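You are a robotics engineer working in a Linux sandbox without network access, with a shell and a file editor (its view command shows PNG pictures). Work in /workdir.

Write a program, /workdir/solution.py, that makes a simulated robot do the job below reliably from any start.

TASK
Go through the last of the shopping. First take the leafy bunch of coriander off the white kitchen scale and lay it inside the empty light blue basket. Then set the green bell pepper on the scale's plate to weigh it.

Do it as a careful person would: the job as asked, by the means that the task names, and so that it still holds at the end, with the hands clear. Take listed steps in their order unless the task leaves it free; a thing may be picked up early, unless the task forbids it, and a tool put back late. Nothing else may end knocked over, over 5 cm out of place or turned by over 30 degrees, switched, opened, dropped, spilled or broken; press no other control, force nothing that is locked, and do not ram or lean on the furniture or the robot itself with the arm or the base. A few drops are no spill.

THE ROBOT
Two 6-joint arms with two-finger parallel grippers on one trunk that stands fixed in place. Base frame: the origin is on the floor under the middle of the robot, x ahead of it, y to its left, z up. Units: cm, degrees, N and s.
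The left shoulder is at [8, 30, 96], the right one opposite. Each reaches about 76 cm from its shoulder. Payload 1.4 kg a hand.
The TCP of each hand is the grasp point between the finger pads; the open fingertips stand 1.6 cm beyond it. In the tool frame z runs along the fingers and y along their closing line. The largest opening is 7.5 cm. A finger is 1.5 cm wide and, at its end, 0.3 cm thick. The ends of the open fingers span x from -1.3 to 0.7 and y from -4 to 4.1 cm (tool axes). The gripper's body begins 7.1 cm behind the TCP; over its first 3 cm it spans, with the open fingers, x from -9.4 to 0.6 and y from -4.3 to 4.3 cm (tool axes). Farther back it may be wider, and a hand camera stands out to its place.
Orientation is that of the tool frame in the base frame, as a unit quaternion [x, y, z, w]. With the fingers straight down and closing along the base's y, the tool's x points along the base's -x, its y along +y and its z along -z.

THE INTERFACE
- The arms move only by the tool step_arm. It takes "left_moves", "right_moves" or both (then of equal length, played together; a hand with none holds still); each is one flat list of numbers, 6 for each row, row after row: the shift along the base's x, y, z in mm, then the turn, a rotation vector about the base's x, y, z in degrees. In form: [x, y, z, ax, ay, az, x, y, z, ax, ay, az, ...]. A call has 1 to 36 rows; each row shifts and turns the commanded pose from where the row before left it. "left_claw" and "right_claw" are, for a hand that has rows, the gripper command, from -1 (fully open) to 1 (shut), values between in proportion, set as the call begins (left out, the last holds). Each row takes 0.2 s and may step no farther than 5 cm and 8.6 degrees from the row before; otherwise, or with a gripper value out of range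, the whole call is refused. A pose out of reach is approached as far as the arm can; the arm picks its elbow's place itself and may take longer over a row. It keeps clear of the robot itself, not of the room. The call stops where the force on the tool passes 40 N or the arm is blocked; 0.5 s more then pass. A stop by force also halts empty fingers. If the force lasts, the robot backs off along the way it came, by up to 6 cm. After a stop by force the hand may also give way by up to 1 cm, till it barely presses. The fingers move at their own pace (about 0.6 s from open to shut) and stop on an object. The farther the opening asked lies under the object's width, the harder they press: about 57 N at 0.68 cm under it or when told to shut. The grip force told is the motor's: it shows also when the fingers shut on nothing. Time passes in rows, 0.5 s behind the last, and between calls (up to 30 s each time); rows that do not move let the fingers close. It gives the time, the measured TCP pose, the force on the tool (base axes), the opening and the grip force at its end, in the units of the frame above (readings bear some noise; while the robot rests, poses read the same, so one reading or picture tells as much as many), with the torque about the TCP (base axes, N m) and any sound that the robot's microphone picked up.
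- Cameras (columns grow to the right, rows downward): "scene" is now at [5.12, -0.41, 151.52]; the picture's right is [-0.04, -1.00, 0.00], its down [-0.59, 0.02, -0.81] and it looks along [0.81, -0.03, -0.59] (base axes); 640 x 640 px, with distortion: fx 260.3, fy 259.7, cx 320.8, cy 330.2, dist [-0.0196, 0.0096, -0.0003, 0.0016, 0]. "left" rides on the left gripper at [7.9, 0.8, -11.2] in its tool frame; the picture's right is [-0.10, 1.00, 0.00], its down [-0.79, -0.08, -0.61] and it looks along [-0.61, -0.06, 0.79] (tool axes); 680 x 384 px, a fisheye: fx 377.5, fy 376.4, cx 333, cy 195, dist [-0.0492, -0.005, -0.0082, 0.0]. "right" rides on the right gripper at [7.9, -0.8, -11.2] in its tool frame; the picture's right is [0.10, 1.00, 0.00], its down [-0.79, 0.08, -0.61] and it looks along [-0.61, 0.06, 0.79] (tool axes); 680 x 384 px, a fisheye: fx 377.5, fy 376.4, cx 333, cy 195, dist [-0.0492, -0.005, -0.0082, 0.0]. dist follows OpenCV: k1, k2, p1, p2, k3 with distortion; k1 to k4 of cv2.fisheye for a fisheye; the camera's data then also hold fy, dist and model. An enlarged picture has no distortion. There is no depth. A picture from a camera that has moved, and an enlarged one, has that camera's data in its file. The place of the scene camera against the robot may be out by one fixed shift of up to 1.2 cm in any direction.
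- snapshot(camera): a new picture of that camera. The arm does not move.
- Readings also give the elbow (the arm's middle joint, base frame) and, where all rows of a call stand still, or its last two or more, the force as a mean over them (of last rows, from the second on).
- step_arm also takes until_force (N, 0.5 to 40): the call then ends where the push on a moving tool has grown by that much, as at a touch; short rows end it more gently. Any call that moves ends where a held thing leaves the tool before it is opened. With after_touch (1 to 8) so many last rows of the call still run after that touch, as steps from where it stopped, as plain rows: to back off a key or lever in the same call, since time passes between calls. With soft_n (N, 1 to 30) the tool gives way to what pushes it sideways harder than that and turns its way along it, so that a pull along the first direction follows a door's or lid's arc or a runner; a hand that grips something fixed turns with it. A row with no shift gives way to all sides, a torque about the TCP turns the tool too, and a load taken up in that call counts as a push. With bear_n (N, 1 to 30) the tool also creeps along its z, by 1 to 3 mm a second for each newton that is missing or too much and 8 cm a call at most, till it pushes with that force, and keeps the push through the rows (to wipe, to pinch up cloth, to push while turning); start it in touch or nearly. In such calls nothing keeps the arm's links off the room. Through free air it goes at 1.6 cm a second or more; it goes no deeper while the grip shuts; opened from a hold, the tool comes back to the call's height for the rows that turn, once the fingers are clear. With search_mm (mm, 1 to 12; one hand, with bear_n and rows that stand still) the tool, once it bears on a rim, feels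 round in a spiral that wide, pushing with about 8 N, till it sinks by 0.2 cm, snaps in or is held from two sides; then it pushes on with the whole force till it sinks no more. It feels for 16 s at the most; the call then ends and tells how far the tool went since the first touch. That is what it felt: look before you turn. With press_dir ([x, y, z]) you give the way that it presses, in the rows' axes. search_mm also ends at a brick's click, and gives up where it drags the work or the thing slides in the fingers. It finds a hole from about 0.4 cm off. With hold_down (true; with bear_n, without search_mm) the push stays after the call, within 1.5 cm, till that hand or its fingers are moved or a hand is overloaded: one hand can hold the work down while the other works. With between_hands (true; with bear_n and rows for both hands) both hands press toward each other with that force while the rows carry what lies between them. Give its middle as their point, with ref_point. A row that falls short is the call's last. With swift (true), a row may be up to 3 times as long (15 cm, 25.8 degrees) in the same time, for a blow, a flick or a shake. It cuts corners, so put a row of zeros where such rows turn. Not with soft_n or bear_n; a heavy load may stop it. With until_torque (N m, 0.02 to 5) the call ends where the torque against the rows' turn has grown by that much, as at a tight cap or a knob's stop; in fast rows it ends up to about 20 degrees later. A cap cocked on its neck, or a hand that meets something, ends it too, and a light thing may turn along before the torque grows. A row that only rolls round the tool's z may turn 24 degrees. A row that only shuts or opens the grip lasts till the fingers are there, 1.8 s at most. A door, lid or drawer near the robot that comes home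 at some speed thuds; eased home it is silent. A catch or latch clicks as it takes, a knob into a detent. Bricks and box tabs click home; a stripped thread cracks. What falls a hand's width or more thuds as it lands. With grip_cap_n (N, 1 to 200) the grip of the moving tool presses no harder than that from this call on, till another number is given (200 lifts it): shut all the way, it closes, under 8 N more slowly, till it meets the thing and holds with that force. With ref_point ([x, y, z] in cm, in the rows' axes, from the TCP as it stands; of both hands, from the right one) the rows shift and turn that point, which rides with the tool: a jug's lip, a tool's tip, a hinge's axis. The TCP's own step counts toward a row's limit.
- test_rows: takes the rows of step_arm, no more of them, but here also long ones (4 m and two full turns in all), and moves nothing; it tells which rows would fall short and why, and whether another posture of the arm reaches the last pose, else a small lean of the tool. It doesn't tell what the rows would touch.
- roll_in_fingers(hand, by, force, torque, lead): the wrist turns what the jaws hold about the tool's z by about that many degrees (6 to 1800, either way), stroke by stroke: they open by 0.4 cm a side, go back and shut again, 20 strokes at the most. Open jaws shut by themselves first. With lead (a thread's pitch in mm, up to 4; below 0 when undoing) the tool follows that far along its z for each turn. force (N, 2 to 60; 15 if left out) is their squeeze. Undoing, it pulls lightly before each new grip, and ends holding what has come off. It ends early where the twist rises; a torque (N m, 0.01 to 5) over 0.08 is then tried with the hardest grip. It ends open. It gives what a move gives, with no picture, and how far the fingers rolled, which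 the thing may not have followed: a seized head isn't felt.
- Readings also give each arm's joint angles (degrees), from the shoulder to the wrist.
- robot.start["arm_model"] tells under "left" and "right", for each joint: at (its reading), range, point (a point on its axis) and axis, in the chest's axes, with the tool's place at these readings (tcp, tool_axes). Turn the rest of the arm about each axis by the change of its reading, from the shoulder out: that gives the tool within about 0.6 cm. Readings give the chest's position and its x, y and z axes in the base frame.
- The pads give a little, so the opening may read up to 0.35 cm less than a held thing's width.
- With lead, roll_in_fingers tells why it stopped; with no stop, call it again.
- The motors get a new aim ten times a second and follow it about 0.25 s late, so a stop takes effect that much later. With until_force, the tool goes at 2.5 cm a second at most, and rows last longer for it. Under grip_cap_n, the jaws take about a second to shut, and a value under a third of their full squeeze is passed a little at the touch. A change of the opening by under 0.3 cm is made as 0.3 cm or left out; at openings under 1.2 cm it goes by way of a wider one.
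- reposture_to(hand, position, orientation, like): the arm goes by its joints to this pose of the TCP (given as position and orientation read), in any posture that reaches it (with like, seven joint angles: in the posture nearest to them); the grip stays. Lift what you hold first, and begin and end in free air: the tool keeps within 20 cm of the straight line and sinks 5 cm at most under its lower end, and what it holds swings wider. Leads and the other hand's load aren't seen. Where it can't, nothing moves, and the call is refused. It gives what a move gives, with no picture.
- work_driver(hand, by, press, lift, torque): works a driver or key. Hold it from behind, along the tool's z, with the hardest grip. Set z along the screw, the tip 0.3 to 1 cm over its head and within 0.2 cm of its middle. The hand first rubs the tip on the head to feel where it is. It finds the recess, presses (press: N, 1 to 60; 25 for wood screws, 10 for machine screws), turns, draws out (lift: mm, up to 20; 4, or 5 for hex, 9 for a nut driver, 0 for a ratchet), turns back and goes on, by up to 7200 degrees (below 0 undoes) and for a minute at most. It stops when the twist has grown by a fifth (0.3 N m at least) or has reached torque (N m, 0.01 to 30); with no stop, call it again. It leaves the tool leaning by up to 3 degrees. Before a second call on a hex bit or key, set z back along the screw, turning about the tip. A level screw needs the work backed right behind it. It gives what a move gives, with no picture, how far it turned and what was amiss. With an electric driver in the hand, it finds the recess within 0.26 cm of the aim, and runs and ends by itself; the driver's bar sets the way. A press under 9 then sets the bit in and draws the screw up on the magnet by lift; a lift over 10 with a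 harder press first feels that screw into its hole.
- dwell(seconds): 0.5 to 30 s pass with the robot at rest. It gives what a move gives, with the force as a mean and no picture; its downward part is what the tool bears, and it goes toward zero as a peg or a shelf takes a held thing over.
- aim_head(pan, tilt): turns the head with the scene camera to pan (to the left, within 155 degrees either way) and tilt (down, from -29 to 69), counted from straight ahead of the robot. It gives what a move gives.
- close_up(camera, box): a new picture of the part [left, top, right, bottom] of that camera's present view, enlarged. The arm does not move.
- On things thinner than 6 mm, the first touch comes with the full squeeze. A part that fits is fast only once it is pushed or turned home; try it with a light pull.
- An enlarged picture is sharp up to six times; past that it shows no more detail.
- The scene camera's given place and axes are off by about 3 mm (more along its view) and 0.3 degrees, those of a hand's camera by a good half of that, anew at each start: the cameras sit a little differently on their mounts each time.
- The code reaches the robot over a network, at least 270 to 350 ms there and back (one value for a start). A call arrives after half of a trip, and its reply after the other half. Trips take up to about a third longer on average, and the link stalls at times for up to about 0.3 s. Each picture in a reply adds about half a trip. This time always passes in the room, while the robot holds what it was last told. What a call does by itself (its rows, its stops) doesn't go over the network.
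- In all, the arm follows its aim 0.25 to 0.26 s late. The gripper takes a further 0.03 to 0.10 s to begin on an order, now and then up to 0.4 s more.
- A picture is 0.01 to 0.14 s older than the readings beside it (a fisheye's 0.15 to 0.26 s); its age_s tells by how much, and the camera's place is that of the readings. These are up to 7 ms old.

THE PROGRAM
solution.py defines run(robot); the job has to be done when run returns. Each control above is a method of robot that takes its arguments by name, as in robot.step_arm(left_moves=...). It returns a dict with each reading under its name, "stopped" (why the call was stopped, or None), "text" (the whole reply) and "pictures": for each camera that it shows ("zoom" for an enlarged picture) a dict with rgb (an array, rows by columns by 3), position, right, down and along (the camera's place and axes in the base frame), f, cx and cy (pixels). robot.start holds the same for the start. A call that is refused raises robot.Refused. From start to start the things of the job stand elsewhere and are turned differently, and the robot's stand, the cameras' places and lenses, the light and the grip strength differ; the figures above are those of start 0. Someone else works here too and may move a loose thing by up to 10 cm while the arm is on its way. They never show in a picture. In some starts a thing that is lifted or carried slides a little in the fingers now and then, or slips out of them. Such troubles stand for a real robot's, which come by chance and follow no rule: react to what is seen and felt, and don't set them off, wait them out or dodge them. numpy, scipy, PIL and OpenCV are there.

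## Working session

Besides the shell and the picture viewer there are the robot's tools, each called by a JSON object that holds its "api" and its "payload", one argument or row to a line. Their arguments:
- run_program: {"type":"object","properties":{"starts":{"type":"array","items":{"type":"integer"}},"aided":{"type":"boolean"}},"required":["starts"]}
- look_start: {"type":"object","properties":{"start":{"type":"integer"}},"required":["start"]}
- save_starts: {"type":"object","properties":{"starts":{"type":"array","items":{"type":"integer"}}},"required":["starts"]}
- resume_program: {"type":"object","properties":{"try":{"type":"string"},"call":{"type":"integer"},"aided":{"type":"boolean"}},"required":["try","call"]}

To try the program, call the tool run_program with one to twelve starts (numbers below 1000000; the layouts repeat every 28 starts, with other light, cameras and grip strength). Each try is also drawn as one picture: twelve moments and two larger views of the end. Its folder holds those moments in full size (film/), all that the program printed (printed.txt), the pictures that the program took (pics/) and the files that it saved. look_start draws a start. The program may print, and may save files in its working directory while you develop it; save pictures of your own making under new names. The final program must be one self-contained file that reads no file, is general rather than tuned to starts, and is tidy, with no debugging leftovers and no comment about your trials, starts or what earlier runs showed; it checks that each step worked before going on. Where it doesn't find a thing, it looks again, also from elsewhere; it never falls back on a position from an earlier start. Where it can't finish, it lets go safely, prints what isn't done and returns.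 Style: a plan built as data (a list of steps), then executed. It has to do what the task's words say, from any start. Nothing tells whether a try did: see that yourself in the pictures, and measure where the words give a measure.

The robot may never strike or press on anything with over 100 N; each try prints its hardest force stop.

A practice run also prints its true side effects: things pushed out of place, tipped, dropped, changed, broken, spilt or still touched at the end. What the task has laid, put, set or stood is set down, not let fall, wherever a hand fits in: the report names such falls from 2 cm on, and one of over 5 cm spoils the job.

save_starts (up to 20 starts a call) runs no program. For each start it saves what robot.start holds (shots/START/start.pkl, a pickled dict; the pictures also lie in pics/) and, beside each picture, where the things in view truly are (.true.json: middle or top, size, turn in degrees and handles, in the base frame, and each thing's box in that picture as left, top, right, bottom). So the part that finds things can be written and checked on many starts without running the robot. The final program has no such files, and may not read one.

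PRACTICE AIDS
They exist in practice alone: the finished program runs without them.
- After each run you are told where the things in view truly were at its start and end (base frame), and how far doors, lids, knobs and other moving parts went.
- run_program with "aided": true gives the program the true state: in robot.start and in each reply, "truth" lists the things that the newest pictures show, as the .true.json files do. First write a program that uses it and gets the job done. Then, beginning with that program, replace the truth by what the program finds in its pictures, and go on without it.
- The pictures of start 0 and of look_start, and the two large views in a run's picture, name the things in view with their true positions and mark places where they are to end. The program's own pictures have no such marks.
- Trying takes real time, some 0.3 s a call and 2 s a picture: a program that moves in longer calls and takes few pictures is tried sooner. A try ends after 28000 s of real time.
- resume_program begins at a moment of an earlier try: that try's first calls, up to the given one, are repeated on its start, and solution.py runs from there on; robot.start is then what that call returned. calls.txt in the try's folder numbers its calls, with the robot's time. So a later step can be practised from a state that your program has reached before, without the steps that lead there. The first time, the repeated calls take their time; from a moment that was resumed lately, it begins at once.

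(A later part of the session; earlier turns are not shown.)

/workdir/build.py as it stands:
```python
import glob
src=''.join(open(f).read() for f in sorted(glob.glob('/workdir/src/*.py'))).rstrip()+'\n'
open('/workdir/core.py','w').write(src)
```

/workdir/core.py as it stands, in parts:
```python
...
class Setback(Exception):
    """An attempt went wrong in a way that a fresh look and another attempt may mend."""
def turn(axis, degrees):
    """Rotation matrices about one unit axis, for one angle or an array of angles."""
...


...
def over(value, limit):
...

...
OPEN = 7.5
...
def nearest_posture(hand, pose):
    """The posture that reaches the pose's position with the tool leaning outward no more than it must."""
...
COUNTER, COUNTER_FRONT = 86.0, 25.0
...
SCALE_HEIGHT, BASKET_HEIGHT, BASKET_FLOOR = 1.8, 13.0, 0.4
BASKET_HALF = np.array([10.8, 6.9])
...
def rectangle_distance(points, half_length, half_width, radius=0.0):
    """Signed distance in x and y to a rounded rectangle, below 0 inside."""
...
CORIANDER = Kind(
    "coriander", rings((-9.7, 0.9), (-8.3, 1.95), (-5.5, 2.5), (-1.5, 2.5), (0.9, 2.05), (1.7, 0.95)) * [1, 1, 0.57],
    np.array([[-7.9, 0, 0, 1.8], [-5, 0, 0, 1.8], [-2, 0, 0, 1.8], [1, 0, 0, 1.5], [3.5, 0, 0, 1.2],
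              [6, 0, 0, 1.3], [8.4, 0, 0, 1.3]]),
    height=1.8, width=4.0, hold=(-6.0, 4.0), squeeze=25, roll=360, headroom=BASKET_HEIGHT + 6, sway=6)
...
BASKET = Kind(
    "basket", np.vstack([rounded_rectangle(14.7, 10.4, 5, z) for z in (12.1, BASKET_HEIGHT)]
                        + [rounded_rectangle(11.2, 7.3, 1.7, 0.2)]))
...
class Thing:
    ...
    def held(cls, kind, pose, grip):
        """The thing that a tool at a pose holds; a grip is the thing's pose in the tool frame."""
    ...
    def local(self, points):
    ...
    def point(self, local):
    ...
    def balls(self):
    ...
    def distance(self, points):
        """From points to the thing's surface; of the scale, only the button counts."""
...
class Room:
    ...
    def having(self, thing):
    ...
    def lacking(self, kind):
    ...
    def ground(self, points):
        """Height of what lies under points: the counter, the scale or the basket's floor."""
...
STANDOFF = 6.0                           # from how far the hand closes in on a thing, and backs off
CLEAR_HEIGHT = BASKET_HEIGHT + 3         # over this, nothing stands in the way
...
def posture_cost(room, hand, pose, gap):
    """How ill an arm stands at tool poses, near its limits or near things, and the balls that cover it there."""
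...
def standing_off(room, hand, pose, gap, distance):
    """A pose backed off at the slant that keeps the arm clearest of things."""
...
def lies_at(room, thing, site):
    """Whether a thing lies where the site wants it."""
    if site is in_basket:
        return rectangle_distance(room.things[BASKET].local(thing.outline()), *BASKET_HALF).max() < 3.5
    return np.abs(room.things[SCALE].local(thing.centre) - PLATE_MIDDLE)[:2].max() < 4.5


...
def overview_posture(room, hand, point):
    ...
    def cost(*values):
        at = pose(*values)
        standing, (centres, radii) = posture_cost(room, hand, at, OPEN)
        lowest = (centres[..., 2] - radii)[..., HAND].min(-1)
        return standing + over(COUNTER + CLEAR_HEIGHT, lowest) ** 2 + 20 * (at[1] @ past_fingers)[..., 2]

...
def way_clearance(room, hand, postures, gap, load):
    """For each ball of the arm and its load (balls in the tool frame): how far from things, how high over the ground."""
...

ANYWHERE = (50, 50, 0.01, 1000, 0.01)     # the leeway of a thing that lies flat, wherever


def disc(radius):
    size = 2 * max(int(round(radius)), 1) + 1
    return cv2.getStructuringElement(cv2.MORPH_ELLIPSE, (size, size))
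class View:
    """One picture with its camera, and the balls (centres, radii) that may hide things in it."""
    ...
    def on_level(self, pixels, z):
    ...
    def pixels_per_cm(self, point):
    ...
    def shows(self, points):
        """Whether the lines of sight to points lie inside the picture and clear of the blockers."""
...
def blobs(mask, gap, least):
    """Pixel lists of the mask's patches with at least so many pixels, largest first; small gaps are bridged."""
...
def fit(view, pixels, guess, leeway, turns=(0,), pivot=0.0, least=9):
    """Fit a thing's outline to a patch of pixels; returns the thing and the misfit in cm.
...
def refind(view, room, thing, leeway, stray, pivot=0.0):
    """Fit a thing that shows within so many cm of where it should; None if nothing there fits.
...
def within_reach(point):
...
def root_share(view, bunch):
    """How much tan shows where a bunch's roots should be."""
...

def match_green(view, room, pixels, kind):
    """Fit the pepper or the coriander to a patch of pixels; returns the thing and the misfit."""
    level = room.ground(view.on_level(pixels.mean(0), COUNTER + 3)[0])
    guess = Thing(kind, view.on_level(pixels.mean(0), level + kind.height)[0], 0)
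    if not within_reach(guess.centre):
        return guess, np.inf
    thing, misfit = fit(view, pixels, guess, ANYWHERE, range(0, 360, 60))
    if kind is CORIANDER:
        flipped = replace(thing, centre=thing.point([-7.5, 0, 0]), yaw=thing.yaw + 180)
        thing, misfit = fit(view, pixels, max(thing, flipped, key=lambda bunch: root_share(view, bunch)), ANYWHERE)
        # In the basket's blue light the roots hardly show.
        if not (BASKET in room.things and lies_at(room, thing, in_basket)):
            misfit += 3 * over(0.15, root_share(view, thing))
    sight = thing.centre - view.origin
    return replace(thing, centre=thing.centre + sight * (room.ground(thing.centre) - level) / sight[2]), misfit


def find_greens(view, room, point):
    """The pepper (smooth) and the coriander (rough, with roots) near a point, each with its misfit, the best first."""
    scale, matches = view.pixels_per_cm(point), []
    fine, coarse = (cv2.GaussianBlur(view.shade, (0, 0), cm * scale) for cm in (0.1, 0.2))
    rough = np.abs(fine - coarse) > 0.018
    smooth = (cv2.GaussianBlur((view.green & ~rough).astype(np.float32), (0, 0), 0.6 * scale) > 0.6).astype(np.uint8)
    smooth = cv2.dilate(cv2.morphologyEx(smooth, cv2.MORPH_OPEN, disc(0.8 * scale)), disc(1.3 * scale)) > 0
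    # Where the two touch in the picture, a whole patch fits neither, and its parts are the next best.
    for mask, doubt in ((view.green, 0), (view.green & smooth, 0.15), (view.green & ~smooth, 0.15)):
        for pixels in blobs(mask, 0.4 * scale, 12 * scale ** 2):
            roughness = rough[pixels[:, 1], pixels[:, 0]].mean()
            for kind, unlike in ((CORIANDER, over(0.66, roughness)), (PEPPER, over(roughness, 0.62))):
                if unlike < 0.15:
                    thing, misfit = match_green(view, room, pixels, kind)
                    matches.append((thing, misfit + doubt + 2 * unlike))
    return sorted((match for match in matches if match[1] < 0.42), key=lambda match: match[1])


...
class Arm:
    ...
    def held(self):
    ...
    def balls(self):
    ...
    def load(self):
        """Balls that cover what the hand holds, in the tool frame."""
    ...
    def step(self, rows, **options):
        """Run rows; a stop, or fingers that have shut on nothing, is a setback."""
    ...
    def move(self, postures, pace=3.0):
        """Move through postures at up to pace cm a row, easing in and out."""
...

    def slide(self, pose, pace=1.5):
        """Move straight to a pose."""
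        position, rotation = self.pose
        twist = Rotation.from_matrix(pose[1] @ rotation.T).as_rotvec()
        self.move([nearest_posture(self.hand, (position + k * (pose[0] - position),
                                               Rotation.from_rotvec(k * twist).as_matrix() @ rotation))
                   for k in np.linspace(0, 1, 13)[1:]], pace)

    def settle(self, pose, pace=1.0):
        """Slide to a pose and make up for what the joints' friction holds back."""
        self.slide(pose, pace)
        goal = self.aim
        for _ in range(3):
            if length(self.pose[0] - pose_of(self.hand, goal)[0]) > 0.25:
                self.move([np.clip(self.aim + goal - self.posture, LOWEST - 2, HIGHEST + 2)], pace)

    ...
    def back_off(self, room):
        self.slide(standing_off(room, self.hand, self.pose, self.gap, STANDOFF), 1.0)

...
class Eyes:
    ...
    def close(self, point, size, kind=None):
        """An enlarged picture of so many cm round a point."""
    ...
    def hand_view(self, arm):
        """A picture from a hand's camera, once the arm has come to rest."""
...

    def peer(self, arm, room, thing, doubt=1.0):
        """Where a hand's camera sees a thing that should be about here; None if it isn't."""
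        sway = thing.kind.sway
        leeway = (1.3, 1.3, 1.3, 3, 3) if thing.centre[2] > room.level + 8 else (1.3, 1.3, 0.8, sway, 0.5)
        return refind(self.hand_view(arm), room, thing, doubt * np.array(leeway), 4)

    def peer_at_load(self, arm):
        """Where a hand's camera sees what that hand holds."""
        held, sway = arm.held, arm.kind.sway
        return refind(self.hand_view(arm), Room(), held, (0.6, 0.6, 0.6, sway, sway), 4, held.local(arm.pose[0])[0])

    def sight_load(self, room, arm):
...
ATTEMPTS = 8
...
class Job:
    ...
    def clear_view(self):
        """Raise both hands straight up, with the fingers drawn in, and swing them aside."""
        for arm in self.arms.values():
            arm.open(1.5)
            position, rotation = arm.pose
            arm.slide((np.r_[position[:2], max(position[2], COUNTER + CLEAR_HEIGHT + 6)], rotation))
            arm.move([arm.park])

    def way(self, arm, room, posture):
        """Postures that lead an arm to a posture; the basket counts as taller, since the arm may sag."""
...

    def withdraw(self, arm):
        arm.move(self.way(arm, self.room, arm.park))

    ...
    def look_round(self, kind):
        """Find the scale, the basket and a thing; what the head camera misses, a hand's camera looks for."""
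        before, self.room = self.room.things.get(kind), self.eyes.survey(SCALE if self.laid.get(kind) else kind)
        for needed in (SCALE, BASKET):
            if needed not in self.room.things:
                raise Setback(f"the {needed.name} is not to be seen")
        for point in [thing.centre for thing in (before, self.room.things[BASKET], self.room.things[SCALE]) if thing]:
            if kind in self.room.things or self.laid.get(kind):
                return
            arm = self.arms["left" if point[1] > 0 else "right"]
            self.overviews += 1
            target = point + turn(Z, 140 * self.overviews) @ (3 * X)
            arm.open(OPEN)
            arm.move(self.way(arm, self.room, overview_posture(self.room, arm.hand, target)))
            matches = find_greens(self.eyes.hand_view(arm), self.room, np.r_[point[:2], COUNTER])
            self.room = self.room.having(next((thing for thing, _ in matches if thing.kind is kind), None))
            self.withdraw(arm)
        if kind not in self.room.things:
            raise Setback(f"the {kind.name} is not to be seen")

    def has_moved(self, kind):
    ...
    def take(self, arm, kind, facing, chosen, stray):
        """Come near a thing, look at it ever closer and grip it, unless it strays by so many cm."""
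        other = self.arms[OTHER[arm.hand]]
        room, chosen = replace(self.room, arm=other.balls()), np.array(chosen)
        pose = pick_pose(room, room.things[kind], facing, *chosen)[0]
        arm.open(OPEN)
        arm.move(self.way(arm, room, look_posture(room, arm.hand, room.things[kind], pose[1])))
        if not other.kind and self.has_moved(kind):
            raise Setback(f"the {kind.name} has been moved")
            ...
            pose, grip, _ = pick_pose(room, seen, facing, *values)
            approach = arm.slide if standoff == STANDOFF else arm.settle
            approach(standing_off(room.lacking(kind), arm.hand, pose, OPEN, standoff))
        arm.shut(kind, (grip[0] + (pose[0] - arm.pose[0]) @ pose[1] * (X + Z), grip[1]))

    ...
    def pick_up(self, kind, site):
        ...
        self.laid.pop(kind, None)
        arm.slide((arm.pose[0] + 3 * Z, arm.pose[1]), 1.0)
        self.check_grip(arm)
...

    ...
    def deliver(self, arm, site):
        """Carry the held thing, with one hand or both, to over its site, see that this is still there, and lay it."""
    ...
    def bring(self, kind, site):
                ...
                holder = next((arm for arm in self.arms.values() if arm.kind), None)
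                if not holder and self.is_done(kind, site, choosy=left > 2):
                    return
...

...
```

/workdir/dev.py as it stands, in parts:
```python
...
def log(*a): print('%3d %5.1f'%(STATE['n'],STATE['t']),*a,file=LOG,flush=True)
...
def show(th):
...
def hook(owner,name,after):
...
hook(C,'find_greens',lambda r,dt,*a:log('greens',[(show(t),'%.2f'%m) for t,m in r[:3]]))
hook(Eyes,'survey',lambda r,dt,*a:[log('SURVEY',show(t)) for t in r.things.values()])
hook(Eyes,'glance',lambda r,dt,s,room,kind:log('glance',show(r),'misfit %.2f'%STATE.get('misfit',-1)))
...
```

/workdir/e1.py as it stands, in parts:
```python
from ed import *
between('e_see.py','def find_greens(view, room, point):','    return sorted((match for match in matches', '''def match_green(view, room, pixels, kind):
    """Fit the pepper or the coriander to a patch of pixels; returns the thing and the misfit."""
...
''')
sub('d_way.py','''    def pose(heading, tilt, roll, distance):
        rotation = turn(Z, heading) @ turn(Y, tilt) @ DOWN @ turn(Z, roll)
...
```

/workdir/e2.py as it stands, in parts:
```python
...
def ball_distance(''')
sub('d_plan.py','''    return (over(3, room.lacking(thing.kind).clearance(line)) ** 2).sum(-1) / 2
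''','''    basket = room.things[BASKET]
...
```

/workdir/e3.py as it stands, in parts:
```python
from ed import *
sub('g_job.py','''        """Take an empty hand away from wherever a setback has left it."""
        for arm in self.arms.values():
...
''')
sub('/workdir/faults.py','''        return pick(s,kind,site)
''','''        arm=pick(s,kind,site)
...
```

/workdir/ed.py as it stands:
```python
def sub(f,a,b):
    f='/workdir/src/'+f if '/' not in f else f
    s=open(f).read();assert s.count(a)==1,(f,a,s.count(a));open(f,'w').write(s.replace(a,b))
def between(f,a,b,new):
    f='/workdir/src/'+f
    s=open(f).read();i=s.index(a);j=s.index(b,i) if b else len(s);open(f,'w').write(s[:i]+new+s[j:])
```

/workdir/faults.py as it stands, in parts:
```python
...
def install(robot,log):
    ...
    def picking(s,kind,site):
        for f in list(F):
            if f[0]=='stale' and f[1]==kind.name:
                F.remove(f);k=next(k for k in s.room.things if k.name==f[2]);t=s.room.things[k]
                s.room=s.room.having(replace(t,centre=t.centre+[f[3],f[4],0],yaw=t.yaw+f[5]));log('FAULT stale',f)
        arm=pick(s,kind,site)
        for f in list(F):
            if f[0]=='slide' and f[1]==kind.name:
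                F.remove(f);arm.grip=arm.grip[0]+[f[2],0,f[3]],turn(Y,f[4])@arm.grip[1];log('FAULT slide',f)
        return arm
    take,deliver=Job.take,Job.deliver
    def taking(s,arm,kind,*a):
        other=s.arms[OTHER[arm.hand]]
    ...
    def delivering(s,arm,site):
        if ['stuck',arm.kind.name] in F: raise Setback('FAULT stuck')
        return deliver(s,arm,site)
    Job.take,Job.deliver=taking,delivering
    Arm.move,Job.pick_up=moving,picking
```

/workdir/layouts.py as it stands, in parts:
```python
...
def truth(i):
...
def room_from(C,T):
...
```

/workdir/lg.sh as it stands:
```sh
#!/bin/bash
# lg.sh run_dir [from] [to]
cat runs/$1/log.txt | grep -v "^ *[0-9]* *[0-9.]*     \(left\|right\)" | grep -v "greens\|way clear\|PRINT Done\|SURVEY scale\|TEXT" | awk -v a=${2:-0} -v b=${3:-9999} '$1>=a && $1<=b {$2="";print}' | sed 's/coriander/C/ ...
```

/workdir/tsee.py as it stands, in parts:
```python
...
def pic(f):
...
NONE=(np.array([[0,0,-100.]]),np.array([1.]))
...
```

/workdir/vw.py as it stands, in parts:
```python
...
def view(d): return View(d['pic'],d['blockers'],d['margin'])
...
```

```bash
cd /workdir && cat solution.py && W=150 ./lg.sh 021_start349 60 250 | grep -v "SURVEY basket\|SURVEY P"; grep -n "TEXT" runs/021_start349/log.txt | cut -c1-400 | head -5; echo; W=150 ./lg.sh 021_start343 30 170 | grep -v "SURVEY basket\|SURVEY P\|settled"; ls runs/021_start347/pics | head -60 | tr '\n' ' '
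```

```text
import sys; sys.path.insert(0,'/workdir')
import dev
def run(robot):
    dev.run(robot)
62  held right C [66.94 -8.09 108.76] -2 p-26 ERR [0.34 -0.19 -0.44] -0.4 zs 13.1 m 0.15 along 4.1
64  glance basket [64.92 -14.66 86.] -12 ERR [0.92 -0.36 0.] -0.9 m 0.36
66  LOAD C [67.52 -8.39 109.22] -6 p-28 ERR [0.92 -0.49 0.02] -4.2 zs 13.2 m 0.22 | read C [66.95 -8.12 108.75] -3 p-26 ERR [0.35 -0.22 -0.45] -0.9 zs
66  LAY 9.8 [0.37 0.31 -0.7 -158.39 -8.3]
67  FAULT drop at [66.24 -13.02 94.61]
69  PRINT Setback: the C is not in the right hand.
101  GRIP right 0 [7.65 -46.36 3.17 4.] 30s
105  glance None m 1.29
107  peer right C [65.18 -13.9 87.59] 5 ERR [-0.12 -0.6 -0.51] -2.2 zs 3.6 m 0.21
108  PRINT Setback: the right arm fell short of its aim.
109  PRINT Setback: the right arm fell short of its aim.
113  MOVED blue basket [3.3 1.5 -1.]
136  GRIP right 0 [8.05 -56.11 1.44 4.] 25s
140  glance None m 1.39
142  peer right None m 1.59 guess C [68.94 -12.82 88.2] 4 ERR [0.34 -1.02 0.1] -2.2 zs 4.1
142  PRINT Setback: the C is not where it was.
169  GRIP right 0 [8.53 -55.07 4.77 4.] 42s
173  glance None m 0.62
175  peer right None m 1.46 guess C [68.96 -12.85 88.2] 4 ERR [0.36 -1.05 0.1] -2.5 zs 4.1
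175  PRINT Setback: the C is not where it was.
202  GRIP right 0 [8.34 -56.2 1.26 4.] 41s
206  glance None m 1.42
208  peer right None m 1.66 guess C [68.94 -12.8 88.2] 364 ERR [0.34 -1. 0.1] -2.4 zs 4.1
208  PRINT Setback: the C is not where it was.
243  GRIP left 0 [-2.51 -48.84 -16.91 -0.3] 4s
247  glance None m 1.34
249  peer left P [70.08 39.7 87.62] 55 ERR [-0.02 0. -0.98] -1.8 m 0.14

33  held right C [44.99 5.45 91.02] -89 p-4 ERR [1.09 0.15 -0.78] 2.1 zs 3.5 m 0.17 along -3.8
33  LAY 2.8 [0.17 -0.14 0.3 5.42 -1.43]
33  MEET None 0s
34  FAULT drop at [51.8 -16.53 107.3]
36  PRINT Setback: the C is not in the right hand.
46  SURVEY C [65.75 -13.6 87.8] -10 ERR [0.55 0. 0.1] -1.9 zs 4.1
46  GRIP right 0 [0.13 -47.1 4.33 3.48] 49s
50  glance None m 0.18
52  peer right C [64.76 -14.91 87.42] -13 ERR [-0.44 -1.31 -0.28] -4.9 zs 4.1 m 0.11
55  peer right None m 0.11 guess C [64.76 -14.91 87.42] -13 ERR [-0.44 -1.31 -0.28] -4.9 zs 4.1
55  PRINT Setback: the C is not where it was.
65  SURVEY C [65.74 -13.59 87.8] -10 ERR [0.54 0.01 0.1] -1.9 zs 4.1
65  GRIP right 0 [1.7 -45.89 5.24 3.49] 38s
69  glance None m 0.15
71  peer right C [64.84 -14.82 87.24] -12 ERR [-0.36 -1.22 -0.46] -4.2 zs 4.1 m 0.14
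74  MOVED blue basket [0.2 -0.4 -2.]
74  peer right None m 0.14 guess C [64.84 -14.82 87.24] -12 ERR [-0.36 -1.22 -0.46] -4.2 zs 4.1
74  PRINT Setback: the C is not where it was.
84  SURVEY C [65.72 -13.59 87.8] -10 ERR [0.52 0.01 0.1] -1.9 zs 4.1
84  GRIP left 0 [-6.76 -55.5 -13.46 -4.06] 26s
88  glance None m inf
90  peer left C [63.97 -15.03 89.79] -14 ERR [-1.23 -1.43 2.09] -5.6 zs 4.1 m 0.27
93  peer left C [63.74 -15.01 90.13] -13 ERR [-1.46 -1.41 2.43] -5.4 zs 4.1 m 0.22
97  peer left C [63.36 -14.98 89.89] -14 ERR [-1.84 -1.38 2.19] -5.9 zs 4.1 m 0.26
104  held left C [63.3 -15.12 91.69] -17 p-8 ERR [-1.9 -1.42 2.69] -5.9 zs 3.6 m 0.22 along -4.7
104  LAY 44.3 [0.01 0.96 -0.41 -38.4 14.22]
104  MEET (array([38.91, 6.54, 109.58]), 0, array([0. , -2.97, 88.23, 0.51])) 11s
109  held left C [41.87 2.6 108.92] -50 p-2 ERR [-1.43 -0.8 2.22] -9.1 zs 6.1 m 0.18 along -5.0
113  peer right C [44.24 2.99 104.63] -43 p3 ERR [0.94 -0.41 -1.97] -1.2 zs 6.2 m 0.29
116  peer right C [44.2 3.02 104.49] -43 p3 ERR [0.9 -0.38 -2.01] -1.2 zs 6.3 m 0.16
120  peer right C [44.12 3.42 104.63] -43 p3 ERR [0.82 0.02 -1.87] -1.2 zs 6.3 m 0.17
129  held right C [44.09 4.02 104.35] -43 p7 ERR [0.89 0.32 -1.45] 0.6 zs 6.7 m 0.20 along 1.2
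129  LAY 2.5 [-0.01 -0.11 -0.5 -82.19 -1.37]
132  held right C [57.22 -22.99 111.05] -37 p-50 ERR [-0.48 0.31 -1.85] 15.3 zs 18.3 m 0.21 along 1.5
134  glance basket [45.34 -28.87 86.] 7 ERR [0.64 0.13 -0.] 0.6 m 0.11
136  LOAD C [58.27 -22.59 111.57] -38 p-47 ERR [0.57 0.71 -1.33] 13.8 zs 18.4 m 0.41 | read C [57.3 -22.95 111.12] -34 p-51 ERR [-0.4 0.35 -1.78] 18.0
136  LAY 2.3 [0.03 -0.2 -0.41 -90.59 -0.43]
140  touched [46.39 -30.02 89.22]
144  peer right C [45.29 -30.63 89.05] -2 ERR [-0.61 -0.43 0.65] 0.2 zs 4.3 m 0.15
153  SURVEY C [47.91 -30.96 88.2] 351 ERR [2.01 -0.76 -0.2] -7.4 zs 4.3
161  SURVEY C [47.93 -30.9 88.2] 352 ERR [2.03 -0.7 -0.2] -6.3 zs 4.3
161  GRIP left 0 [0.3 -27.96 2.64 -0.29] 4s
165  glance None m inf
167  peer left P [61.57 18.21 89.52] -19 ERR [0.27 -0.59 0.92] -1.2 m 0.09
170  peer left P [61.52 18.3 89.64] -19 ERR [0.22 -0.5 1.04] -1.3 m 0.07
000_left.json 000_left.png 000_right.json 000_right.png 000_scene.json 000_scene.png 010_scene.json 010_scene.png 012_zoom.json 012_zoom.png 015_zoom.json 015_zoom.png 021_zoom.json 021_zoom.png 023_right.json 023_right.png 027_right.json 027_right.png 033_right.json 033_right.png 043_right.json 043_right.png 053_scene.json 053_scene.png 055_zoom.json 055_zoom.png 058_zoom.json 058_zoom.png 060_zoom.json 060_zoom.png 063_scene.json 063_scene.png 065_zoom.json 065_zoom.png 068_scene.json 068_scene.png 070_scene.json 070_scene.png 072_zoom.json 072_zoom.png 078_left.json 078_left.png 085_right.json 085_right.png 091_left.json 091_left.png 095_scene.json 095_scene.png 097_zoom.json 097_zoom.png 099_zoom.json 099_zoom.png 101_zoom.json 101_zoom.png 104_scene.json 104_scene.png 106_zoom.json 106_zoom.png 108_scene.json 108_scene.png 
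```

View /workdir/runs/021_start347/film.png

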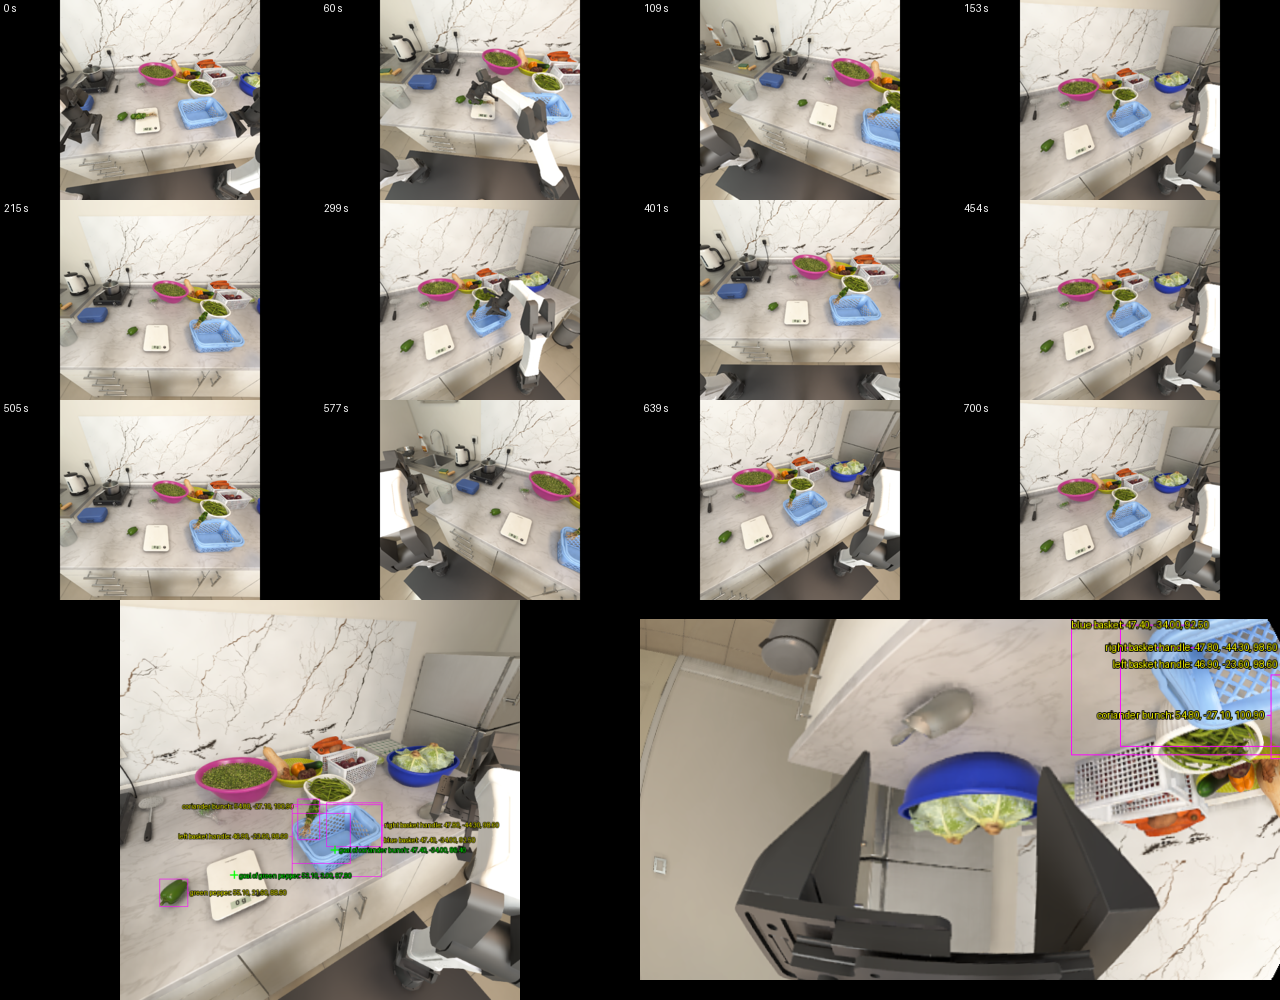

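```bash
cd /workdir && python3 vw.py 021_start343 52 55 74 021_start349 107 142 208 && python3 - <<'EOF'
import cv2,numpy as np,glob
a=cv2.imread('/workdir/view/a.png')
fs=sorted(glob.glob('/workdir/runs/021_start347/pics/*_right.png'));fs=[f for f in fs if int(f.split('/')[-1][:3])>80][:3];print(fs)
b=np.hstack([cv2.resize(cv2.imread(f),(600,338)) for f in fs])
cv2.imwrite('/workdir/view/a.png',np.vstack([a,b]))
EOF
awk '$1>=103 && $1<=113' runs/021_start349/log.txt | cut -c1-170
```

```text
['/workdir/runs/021_start347/pics/085_right.png', '/workdir/runs/021_start347/pics/117_right.png', '/workdir/runs/021_start347/pics/148_right.png']
103 295.8     right 20  -> [ 55.97 -19.07 102.79] gap 7.49 F [-7.3 -1.6 -4.1] 
105 297.1 greens []
105 297.1 glance None misfit 1.29
107 301.3 peer right coriander [ 65.18 -13.9   87.59] 5 p-0 ERR [-0.12 -0.6  -0.51] -2.2 zspan 3.6 misfit 0.21  
108 306.3     right 14  -> [ 71.29 -13.89 101.54] gap 7.49 F [-11.3  -3.1  12.1] 
108 306.3 PRINT Setback: the right arm fell short of its aim.
109 308.7     right 8  -> [ 69.05 -14.59 100.15] gap 7.49 F [6.3 2.6 4. ] 
109 308.7 PRINT Setback: the right arm fell short of its aim.
110 311.4     right 8  -> [ 65.69 -15.67 102.6 ] gap 7.49 F [-0.1  1.1 -1.3] 
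110 311.4 way clearance -0.0 2s
111 318.8     right 25  -> [ 21.51 -53.54 112.89] gap 7.49 F [ 3.2 -1.3  3.9] 
113 320.3 MOVED blue basket [ 3.3  1.5 -1. ]
```

View /workdir/view/a.png

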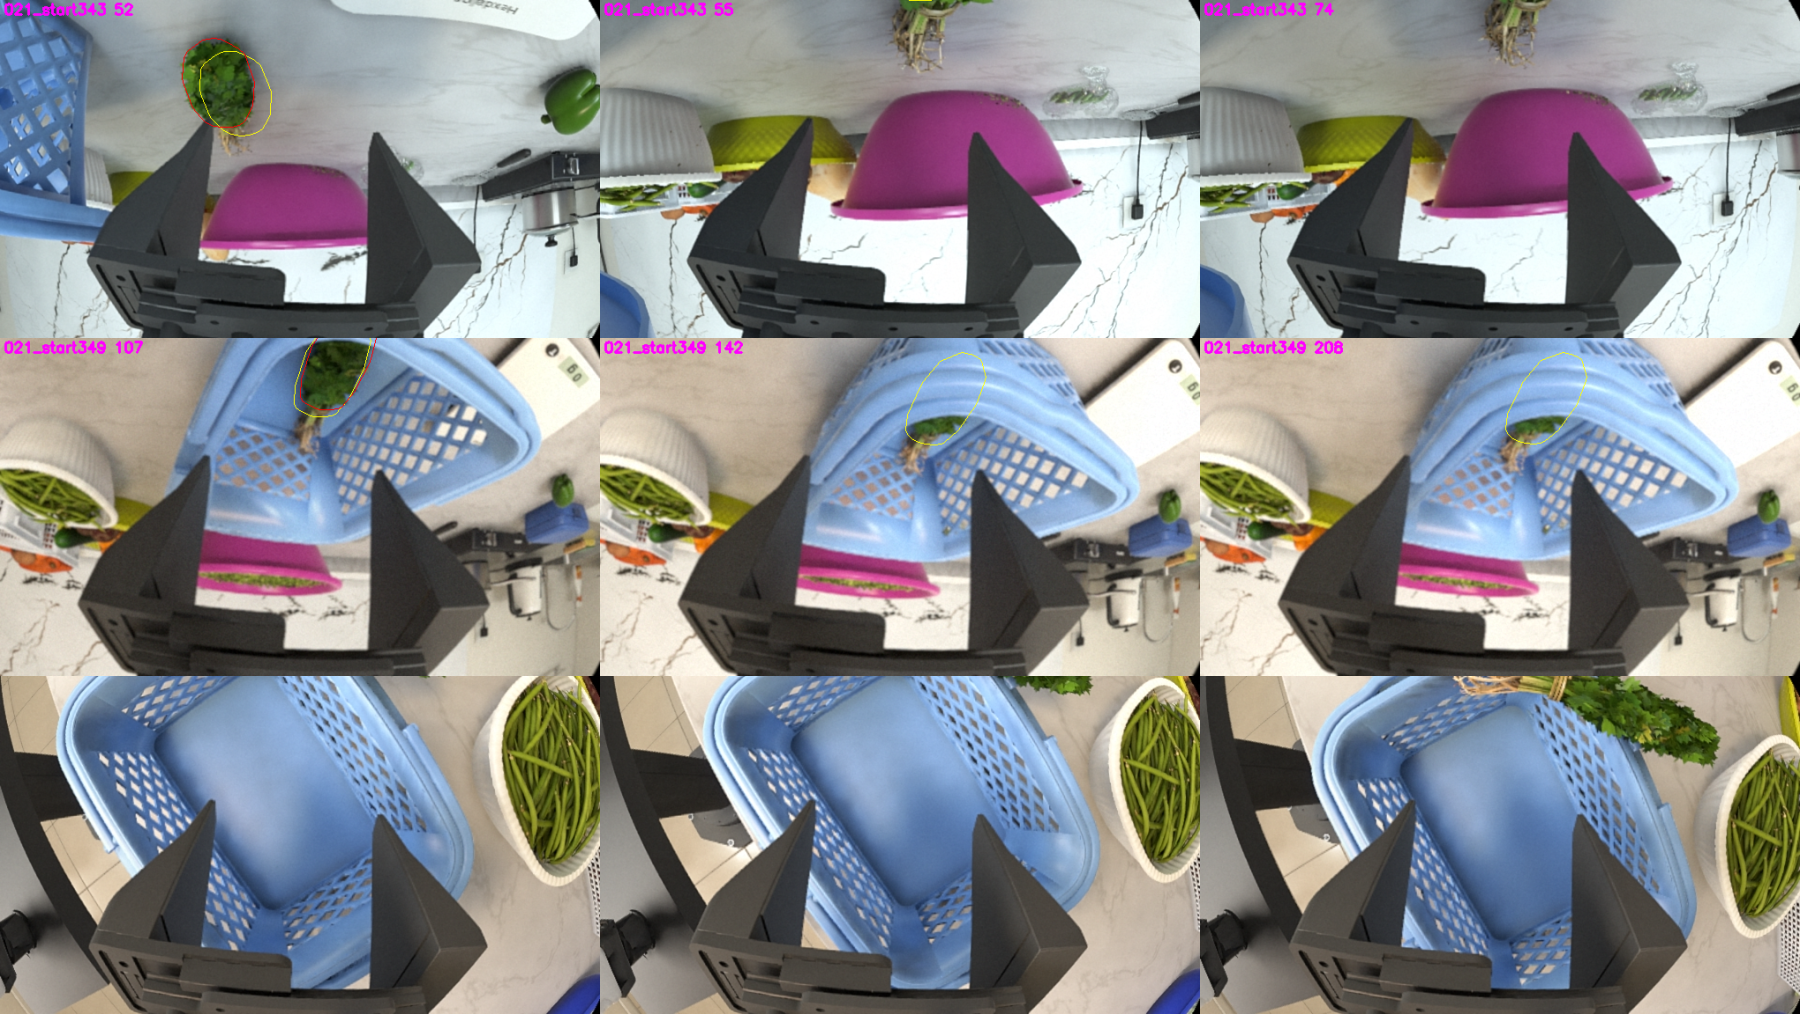

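```bash
cd /workdir && export OMP_NUM_THREADS=1 OPENBLAS_NUM_THREADS=1; cat > e4.py <<'EOF'
from ed import *
sub('e_see.py','''ANYWHERE = (50, 50, 0.01, 1000, 0.01)     # the leeway of a thing that lies flat, wherever
''','''ANYWHERE = (50, 50, 0.01, 1000, 0.01)     # the leeway of a thing that lies flat, wherever
# A fallen bunch may lie across the basket's rim or lean on its wall: height, pitch and leeway of each such perch.
PERCHES = [(BASKET_HEIGHT + CORIANDER.height, 0, (50, 50, 0.3, 1000, 2)),
           (7.0, 38, (50, 50, 1, 1000, 6)), (7.0, -38, (50, 50, 1, 1000, 6))]
''')
between('e_see.py','def match_green(','def find_greens(','''def match_green(view, room, pixels, guess, leeway):
    """Fit the pepper or the coriander, pointing any way, to a patch of pixels; returns the thing and the misfit."""
    thing, misfit = fit(view, pixels, guess, leeway, range(0, 360, 60))
    if thing.kind is CORIANDER:
        flipped = replace(thing, centre=thing.point([-7.5, 0, 0]), yaw=thing.yaw + 180, pitch=-thing.pitch)
        thing, misfit = fit(view, pixels, max(thing, flipped, key=lambda bunch: root_share(view, bunch)), leeway)
        # In the basket's blue light the roots hardly show.
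        if not (BASKET in room.things and lies_at(room, thing, in_basket)):
            misfit += 3 * over(0.15, root_share(view, thing))
    return thing, misfit


def match_lying(view, room, pixels, kind):
    """The thing that lies flat on the ground where a patch of pixels shows, and its misfit."""
    level = room.ground(view.on_level(pixels.mean(0), COUNTER + 3)[0])
    guess = Thing(kind, view.on_level(pixels.mean(0), level + kind.height)[0], 0)
    if not within_reach(guess.centre):
        return guess, np.inf
    thing, misfit = match_green(view, room, pixels, guess, ANYWHERE)
    sight = thing.centre - view.origin
    return replace(thing, centre=thing.centre + sight * (room.ground(thing.centre) - level) / sight[2]), misfit


def find_perched(view, room):
    """The coriander, if it rests on the basket's rim or against its wall."""
    basket, matches = room.things[BASKET], []
    scale = view.pixels_per_cm(basket.centre)
    for pixels in blobs(view.green, 0.4 * scale, 12 * scale ** 2):
        for height, pitch, leeway in PERCHES:
            guess = Thing(CORIANDER, view.on_level(pixels.mean(0), COUNTER + height)[0], 0, pitch)
            if basket.distance(guess.centre) < 12:
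                bunch, misfit = match_green(view, room, pixels, guess, leeway)
                centres, radii = bunch.balls()
                matches.append((bunch, misfit + 0.2 * over((basket.distance(centres) - radii).min(), 1)))
    bunch, misfit = min(matches, key=lambda match: match[1], default=(None, np.inf))
    return bunch if misfit < GREEN_MISFIT else None


''')
sub('e_see.py','thing, misfit = match_green(view, room, pixels, kind)','thing, misfit = match_lying(view, room, pixels, kind)')
sub('e_see.py','if match[1] < 0.42)','if match[1] < GREEN_MISFIT)')
sub('e_see.py','''# A fallen bunch may''','''GREEN_MISFIT = 0.42                       # the worst fit that still counts as the pepper or the coriander
# A fallen bunch may''')
EOF
python3 e4.py && python3 build.py && cat > t14.py <<'EOF'
import core as C,glob,sys,time
from core import *
from tsee import pic,NONE
from layouts import *
np.set_printoptions(precision=1,suppress=True,linewidth=200)
run=sys.argv[1];lo,hi=int(sys.argv[2]),int(sys.argv[3])
room=room_from(C,truth(int(run.split('start')[1])%28)).lacking(CORIANDER)
m0=C.match_green
def m(view,room,pixels,guess,leeway):
    r=m0(view,room,pixels,guess,leeway)
    if r[1]<0.8: print('    ',guess.centre[2].round(1),guess.pitch,'->',r[0].centre,round(r[0].yaw),round(r[0].pitch),'%.2f'%r[1])
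    return r
C.match_green=m
for f in sorted(glob.glob(f'runs/{run}/pics/*.png')):
    n=int(f.split('/')[-1][:3])
    if not lo<=n<=hi or 'scene' in f: continue
    v=View(pic(f),NONE,1.5);t=time.time();b=find_perched(v,room);print(f.split('/')[-1],b and (b.centre,round(b.yaw),round(b.pitch)),'%.1fs'%(time.time()-t))
EOF
python3 t14.py 021_start347 55 100; python3 t14.py 021_start347 148 148;  python3 t14.py 015_start295 104 126
```

```text
     100.8 0 -> [ 55.6 -28.2 100.7] 144 1 0.29
     93.0 38 -> [ 64.9 -32.   91.6] 140 16 0.24
     93.0 -38 -> [ 68.6 -33.5  88.1] 137 23 0.26
055_zoom.png (array([ 55.6, -28.2, 100.7]), 144, 1) 1.5s
058_zoom.png None 0.0s
     100.8 0 -> [ 55.3 -27.7 100.5] 141 4 0.30
     93.0 38 -> [ 63.7 -31.2  91.7] 135 24 0.21
     93.0 -38 -> [ 67.4 -32.8  88. ] 130 35 0.21
060_zoom.png (array([ 55.3, -27.7, 100.5]), 141, 4) 1.7s
     100.8 0 -> [ 55.3 -27.7 100.6] 141 4 0.30
     93.0 38 -> [ 63.7 -31.2  91.8] 135 24 0.22
     93.0 -38 -> [ 67.4 -32.9  88. ] 130 34 0.22
065_zoom.png (array([ 55.3, -27.7, 100.6]), 141, 4) 2.0s
     100.8 0 -> [ 55.3 -27.7 100.6] 141 4 0.30
     93.0 38 -> [ 63.7 -31.2  91.7] 135 24 0.21
     93.0 -38 -> [ 67.4 -32.9  88. ] 130 34 0.21
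072_zoom.png (array([ 55.3, -27.7, 100.6]), 141, 4) 1.6s
078_left.png None 0.0s
085_right.png None 0.0s
091_left.png None 0.0s
     100.8 0 -> [ 55.5 -28.2 100.7] 144 2 0.31
     93.0 38 -> [ 64.8 -31.9  91.6] 139 17 0.27
     93.0 -38 -> [ 68.5 -33.4  87.9] 136 25 0.28
     100.8 0 -> [ 67.3 -40.6 101. ] 417 0 0.68
097_zoom.png (array([ 55.5, -28.2, 100.7]), 144, 2) 1.3s
099_zoom.png None 0.0s
     100.8 0 -> [ 55.  -26.9 100.9] 139 1 0.37
     93.0 38 -> [ 56.6 -26.5  97. ] 122 36 0.11
     93.0 -38 -> [ 56.7 -26.6  96.9] 128 28 0.13
148_right.png (array([ 56.6, -26.5,  97. ]), 122, 36) 1.3s
     93.0 38 -> [ 45.  -41.6  96.9] 205 -28 0.37
     93.0 -38 -> [ 48.  -44.3  93.1] 213 -24 0.37
104_zoom.png (array([ 48. , -44.3,  93.1]), 213, -24) 1.9s
107_zoom.png None 0.7s
     93.0 38 -> [ 45.  -41.5  96.8] 205 -28 0.38
     93.0 -38 -> [ 48.  -44.3  93.1] 213 -24 0.38
111_zoom.png (array([ 48. , -44.3,  93.1]), 213, -24) 1.9s
     93.0 38 -> [ 45.  -41.5  96.8] 205 -28 0.38
     93.0 -38 -> [ 48.  -44.3  93.1] 213 -24 0.37
117_zoom.png (array([ 48. , -44.3,  93.1]), 213, -24) 2.0s
119_zoom.png None 0.7s
     93.0 38 -> [ 51.  -46.5  90.4] 249 37 0.23
     93.0 -38 -> [ 51.  -45.7  92.6] 242 -29 0.21
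122_right.png (array([ 51. , -46.5,  90.4]), 249, 37) 1.6s
     93.0 38 -> [ 50.7 -45.4  95.6] 240 -37 0.26
     93.0 -38 -> [ 50.7 -46.8  88.4] 247 31 0.16
126_right.png (array([ 50.7, -46.8,  88.4]), 247, 31) 1.6s
```

```bash
cd /workdir && export OMP_NUM_THREADS=1 OPENBLAS_NUM_THREADS=1; cat > e5.py <<'EOF'
from ed import *
sub('e_see.py','''                matches.append((bunch, misfit + 0.2 * over((basket.distance(centres) - radii).min(), 1)))
''','''                apart = (basket.distance(centres) - radii).min()
                matches.append((bunch, misfit + 0.2 * over(apart, 1) + 0.1 * bool(pitch)))
''')
between('f_robot.py','    def slide(self, pose','    def settle(','''    def line_to(self, pose):
        """Postures along the straight way to a pose."""
        position, rotation = self.pose
        twist = Rotation.from_matrix(pose[1] @ rotation.T).as_rotvec()
        return np.array([nearest_posture(self.hand, (position + k * (pose[0] - position),
                                                     Rotation.from_rotvec(k * twist).as_matrix() @ rotation))
                         for k in np.linspace(0, 1, 13)[1:]])

''')
sub('f_robot.py','''        self.slide(pose, pace)
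''','''        self.move(self.line_to(pose), pace)
''')
sub('f_robot.py','self.slide(standing_off(room, self.hand, self.pose, self.gap, STANDOFF), 1.0)','self.move(self.line_to(standing_off(room, self.hand, self.pose, self.gap, STANDOFF)), 1.0)')
sub('g_job.py','arm.slide((np.r_[position[:2], max(position[2], COUNTER + CLEAR_HEIGHT + 6)], rotation))','arm.move(arm.line_to((np.r_[position[:2], max(position[2], COUNTER + CLEAR_HEIGHT + 6)], rotation)), 1.5)')
sub('g_job.py','arm.slide((arm.pose[0] + 3 * Z, arm.pose[1]), 1.0)','arm.move(arm.line_to((arm.pose[0] + 3 * Z, arm.pose[1])), 1.0)')
sub('g_job.py','''            approach = arm.slide if standoff == STANDOFF else arm.settle
            approach(standing_off(room.lacking(kind), arm.hand, pose, OPEN, standoff))
''','''            goal = standing_off(room.lacking(kind), arm.hand, pose, OPEN, standoff)
            if standoff == STANDOFF:
                self.approach(arm, room.lacking(kind), goal)
            else:
                arm.settle(goal)
''')
sub('g_job.py','''    def withdraw(self, arm):''','''    def approach(self, arm, room, pose):
        """Move to a pose: straight if that way is clear, else over what lies between."""
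        line = arm.line_to(pose)
        clear = way_clearance(room, arm.hand, line, arm.gap, arm.load())[0].min(-1)
        is_clear = clear.min() > min(2, clear[0] - 0.3, clear[-1] - 0.3)
        arm.move(line if is_clear else self.way(arm, room, line[-1]), 1.5)

    def withdraw(self, arm):''')
between('f_robot.py','    def peer(self, arm','    def peer_at_load(','''    def peer(self, arm, room, thing, doubt=1.0):
        """Where a hand's camera sees a thing that should be about here; None if it isn't.

        Doubt is below 1 for a thing that this hand has just seen; such a thing may pass out of its view.
        """
        view, aloft = self.hand_view(arm), thing.centre[2] > room.ground(thing.centre) + thing.kind.height + 2
        leeway = (1.3, 1.3, 1.3, 3, 3) if aloft else (1.3, 1.3, 0.8, thing.kind.sway, 0.5)
        seen = refind(view, room, thing, doubt * np.array(leeway), 4)
        return seen or (thing if doubt < 1 and view.shows(thing.outline()).mean() < 0.15 else None)

''')
sub('g_job.py','''        if kind not in self.room.things:
            raise Setback(f"the {kind.name} is not to be seen")
''','''        if kind is CORIANDER and kind not in self.room.things:
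            view = self.eyes.close(self.room.things[BASKET].centre + 7 * Z, 56)
            self.room = self.room.having(find_perched(view, self.room))
        if kind not in self.room.things:
            raise Setback(f"the {kind.name} is not to be seen")
''')
sub('g_job.py','choosy=left > 2','choosy=left > ATTEMPTS // 2')
sub('d_way.py','over(COUNTER + CLEAR_HEIGHT, lowest) ** 2 + 20','over(COUNTER + CLEAR_HEIGHT + 5, lowest) ** 2 + 20')
sub('d_plan.py','''    if site is in_basket:
        return rectangle_distance(room.things[BASKET].local(thing.outline()), *BASKET_HALF).max() < 3.5
''','''    if site is in_basket:
        outline = room.things[BASKET].local(thing.outline())
        return rectangle_distance(outline, *BASKET_HALF).max() < 3.5 and outline[:, 2].mean() < BASKET_HEIGHT - 2
''')
sub('/workdir/faults.py','''        return deliver(s,arm,site)
''','''        for f in list(F):
            if f[0]=='place' and arm.kind is CORIANDER:
                F.remove(f);b=s.room.things[BASKET]
                def pose(yaw,roll):
                    rot=turn(Z,b.yaw+yaw)@turn(X,roll)@arm.grip[1].T;return b.point(f[1:4])-rot@arm.grip[0],rot
                best=min((pose(f[4],r) for r in range(-90,91,10)),key=lambda p:posture_cost(s.room.lacking(CORIANDER),arm.hand,p,4)[0])
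                arm.move(s.way(arm,s.room,nearest_posture(arm.hand,best)),2);log('FAULT place at',arm.held.centre,arm.held.yaw)
                arm.robot.step_arm(**{f'{arm.hand}_moves':[0]*18,f'{arm.hand}_claw':-1.0})
                arm.step(np.zeros((6,6)),**{f'{arm.hand}_claw':1.0})
        return deliver(s,arm,site)
''')
sub('/workdir/dev.py',"hook(Eyes,'survey'","hook(C,'find_perched',lambda r,dt,*a:log('PERCHED',show(r)))\nhook(Eyes,'survey'")
EOF
python3 e5.py && python3 build.py && grep -n "slide" core.py; python3 - <<'EOF'
from layouts import *
for i in (0,3,4,14,16,18,23,26,27,11,7): T=truth(i);print(i,T['blue basket'].get('centre',T['blue basket'].get('top')),T['blue basket']['yaw'],T['coriander bunch']['centre'])
EOF
```

```text
0 [56.1, -40.6, 92.5] 91.0 [55.0, -1.6, 89.5]
3 [45.0, -52.1, 92.5] -11.0 [50.0, -10.4, 89.5]
4 [51.1, -41.8, 92.5] 68.0 [55.0, -7.1, 89.5]
14 [47.3, -46.3, 92.5] 97.0 [50.0, -6.7, 89.5]
16 [45.1, -37.7, 92.5] -7.0 [50.0, -0.7, 89.5]
18 [47.6, -30.8, 92.5] -98.0 [50.0, 12.1, 89.5]
23 [46.6, -25.0, 86.4] 180.0 [55.0, -1.7, 89.5]
26 [45.9, -31.0, 86.4] -86.0 [48.7, 5.5, 89.5]
27 [44.0, -28.0, 92.5] 89.0 [50.0, 10.4, 89.5]
11 [47.2, -34.0, 86.4] -87.0 [53.3, 5.5, 89.5]
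7 [44.5, -28.6, 86.4] -172.0 [44.1, 5.5, 89.5]
```

```bash
cd /workdir && cat > faults.json <<'EOF'
{"11": [["drop","coriander",0.85],["drop","pepper",0.15]], "0": [["place",17,0,19,0]], "14": [["place",0,0,19,90]], "4": [["place",0,5,19,90]],
 "16": [["place",0,13,19,90]], "13": [["drop","coriander",0.9,2]], "7": [["drop","coriander",0.75]]}
EOF
python3 -c "print([28*13+i for i in (11,0,14,4,16,13,7)])"
```

```text
[375, 364, 378, 368, 380, 377, 371]
```

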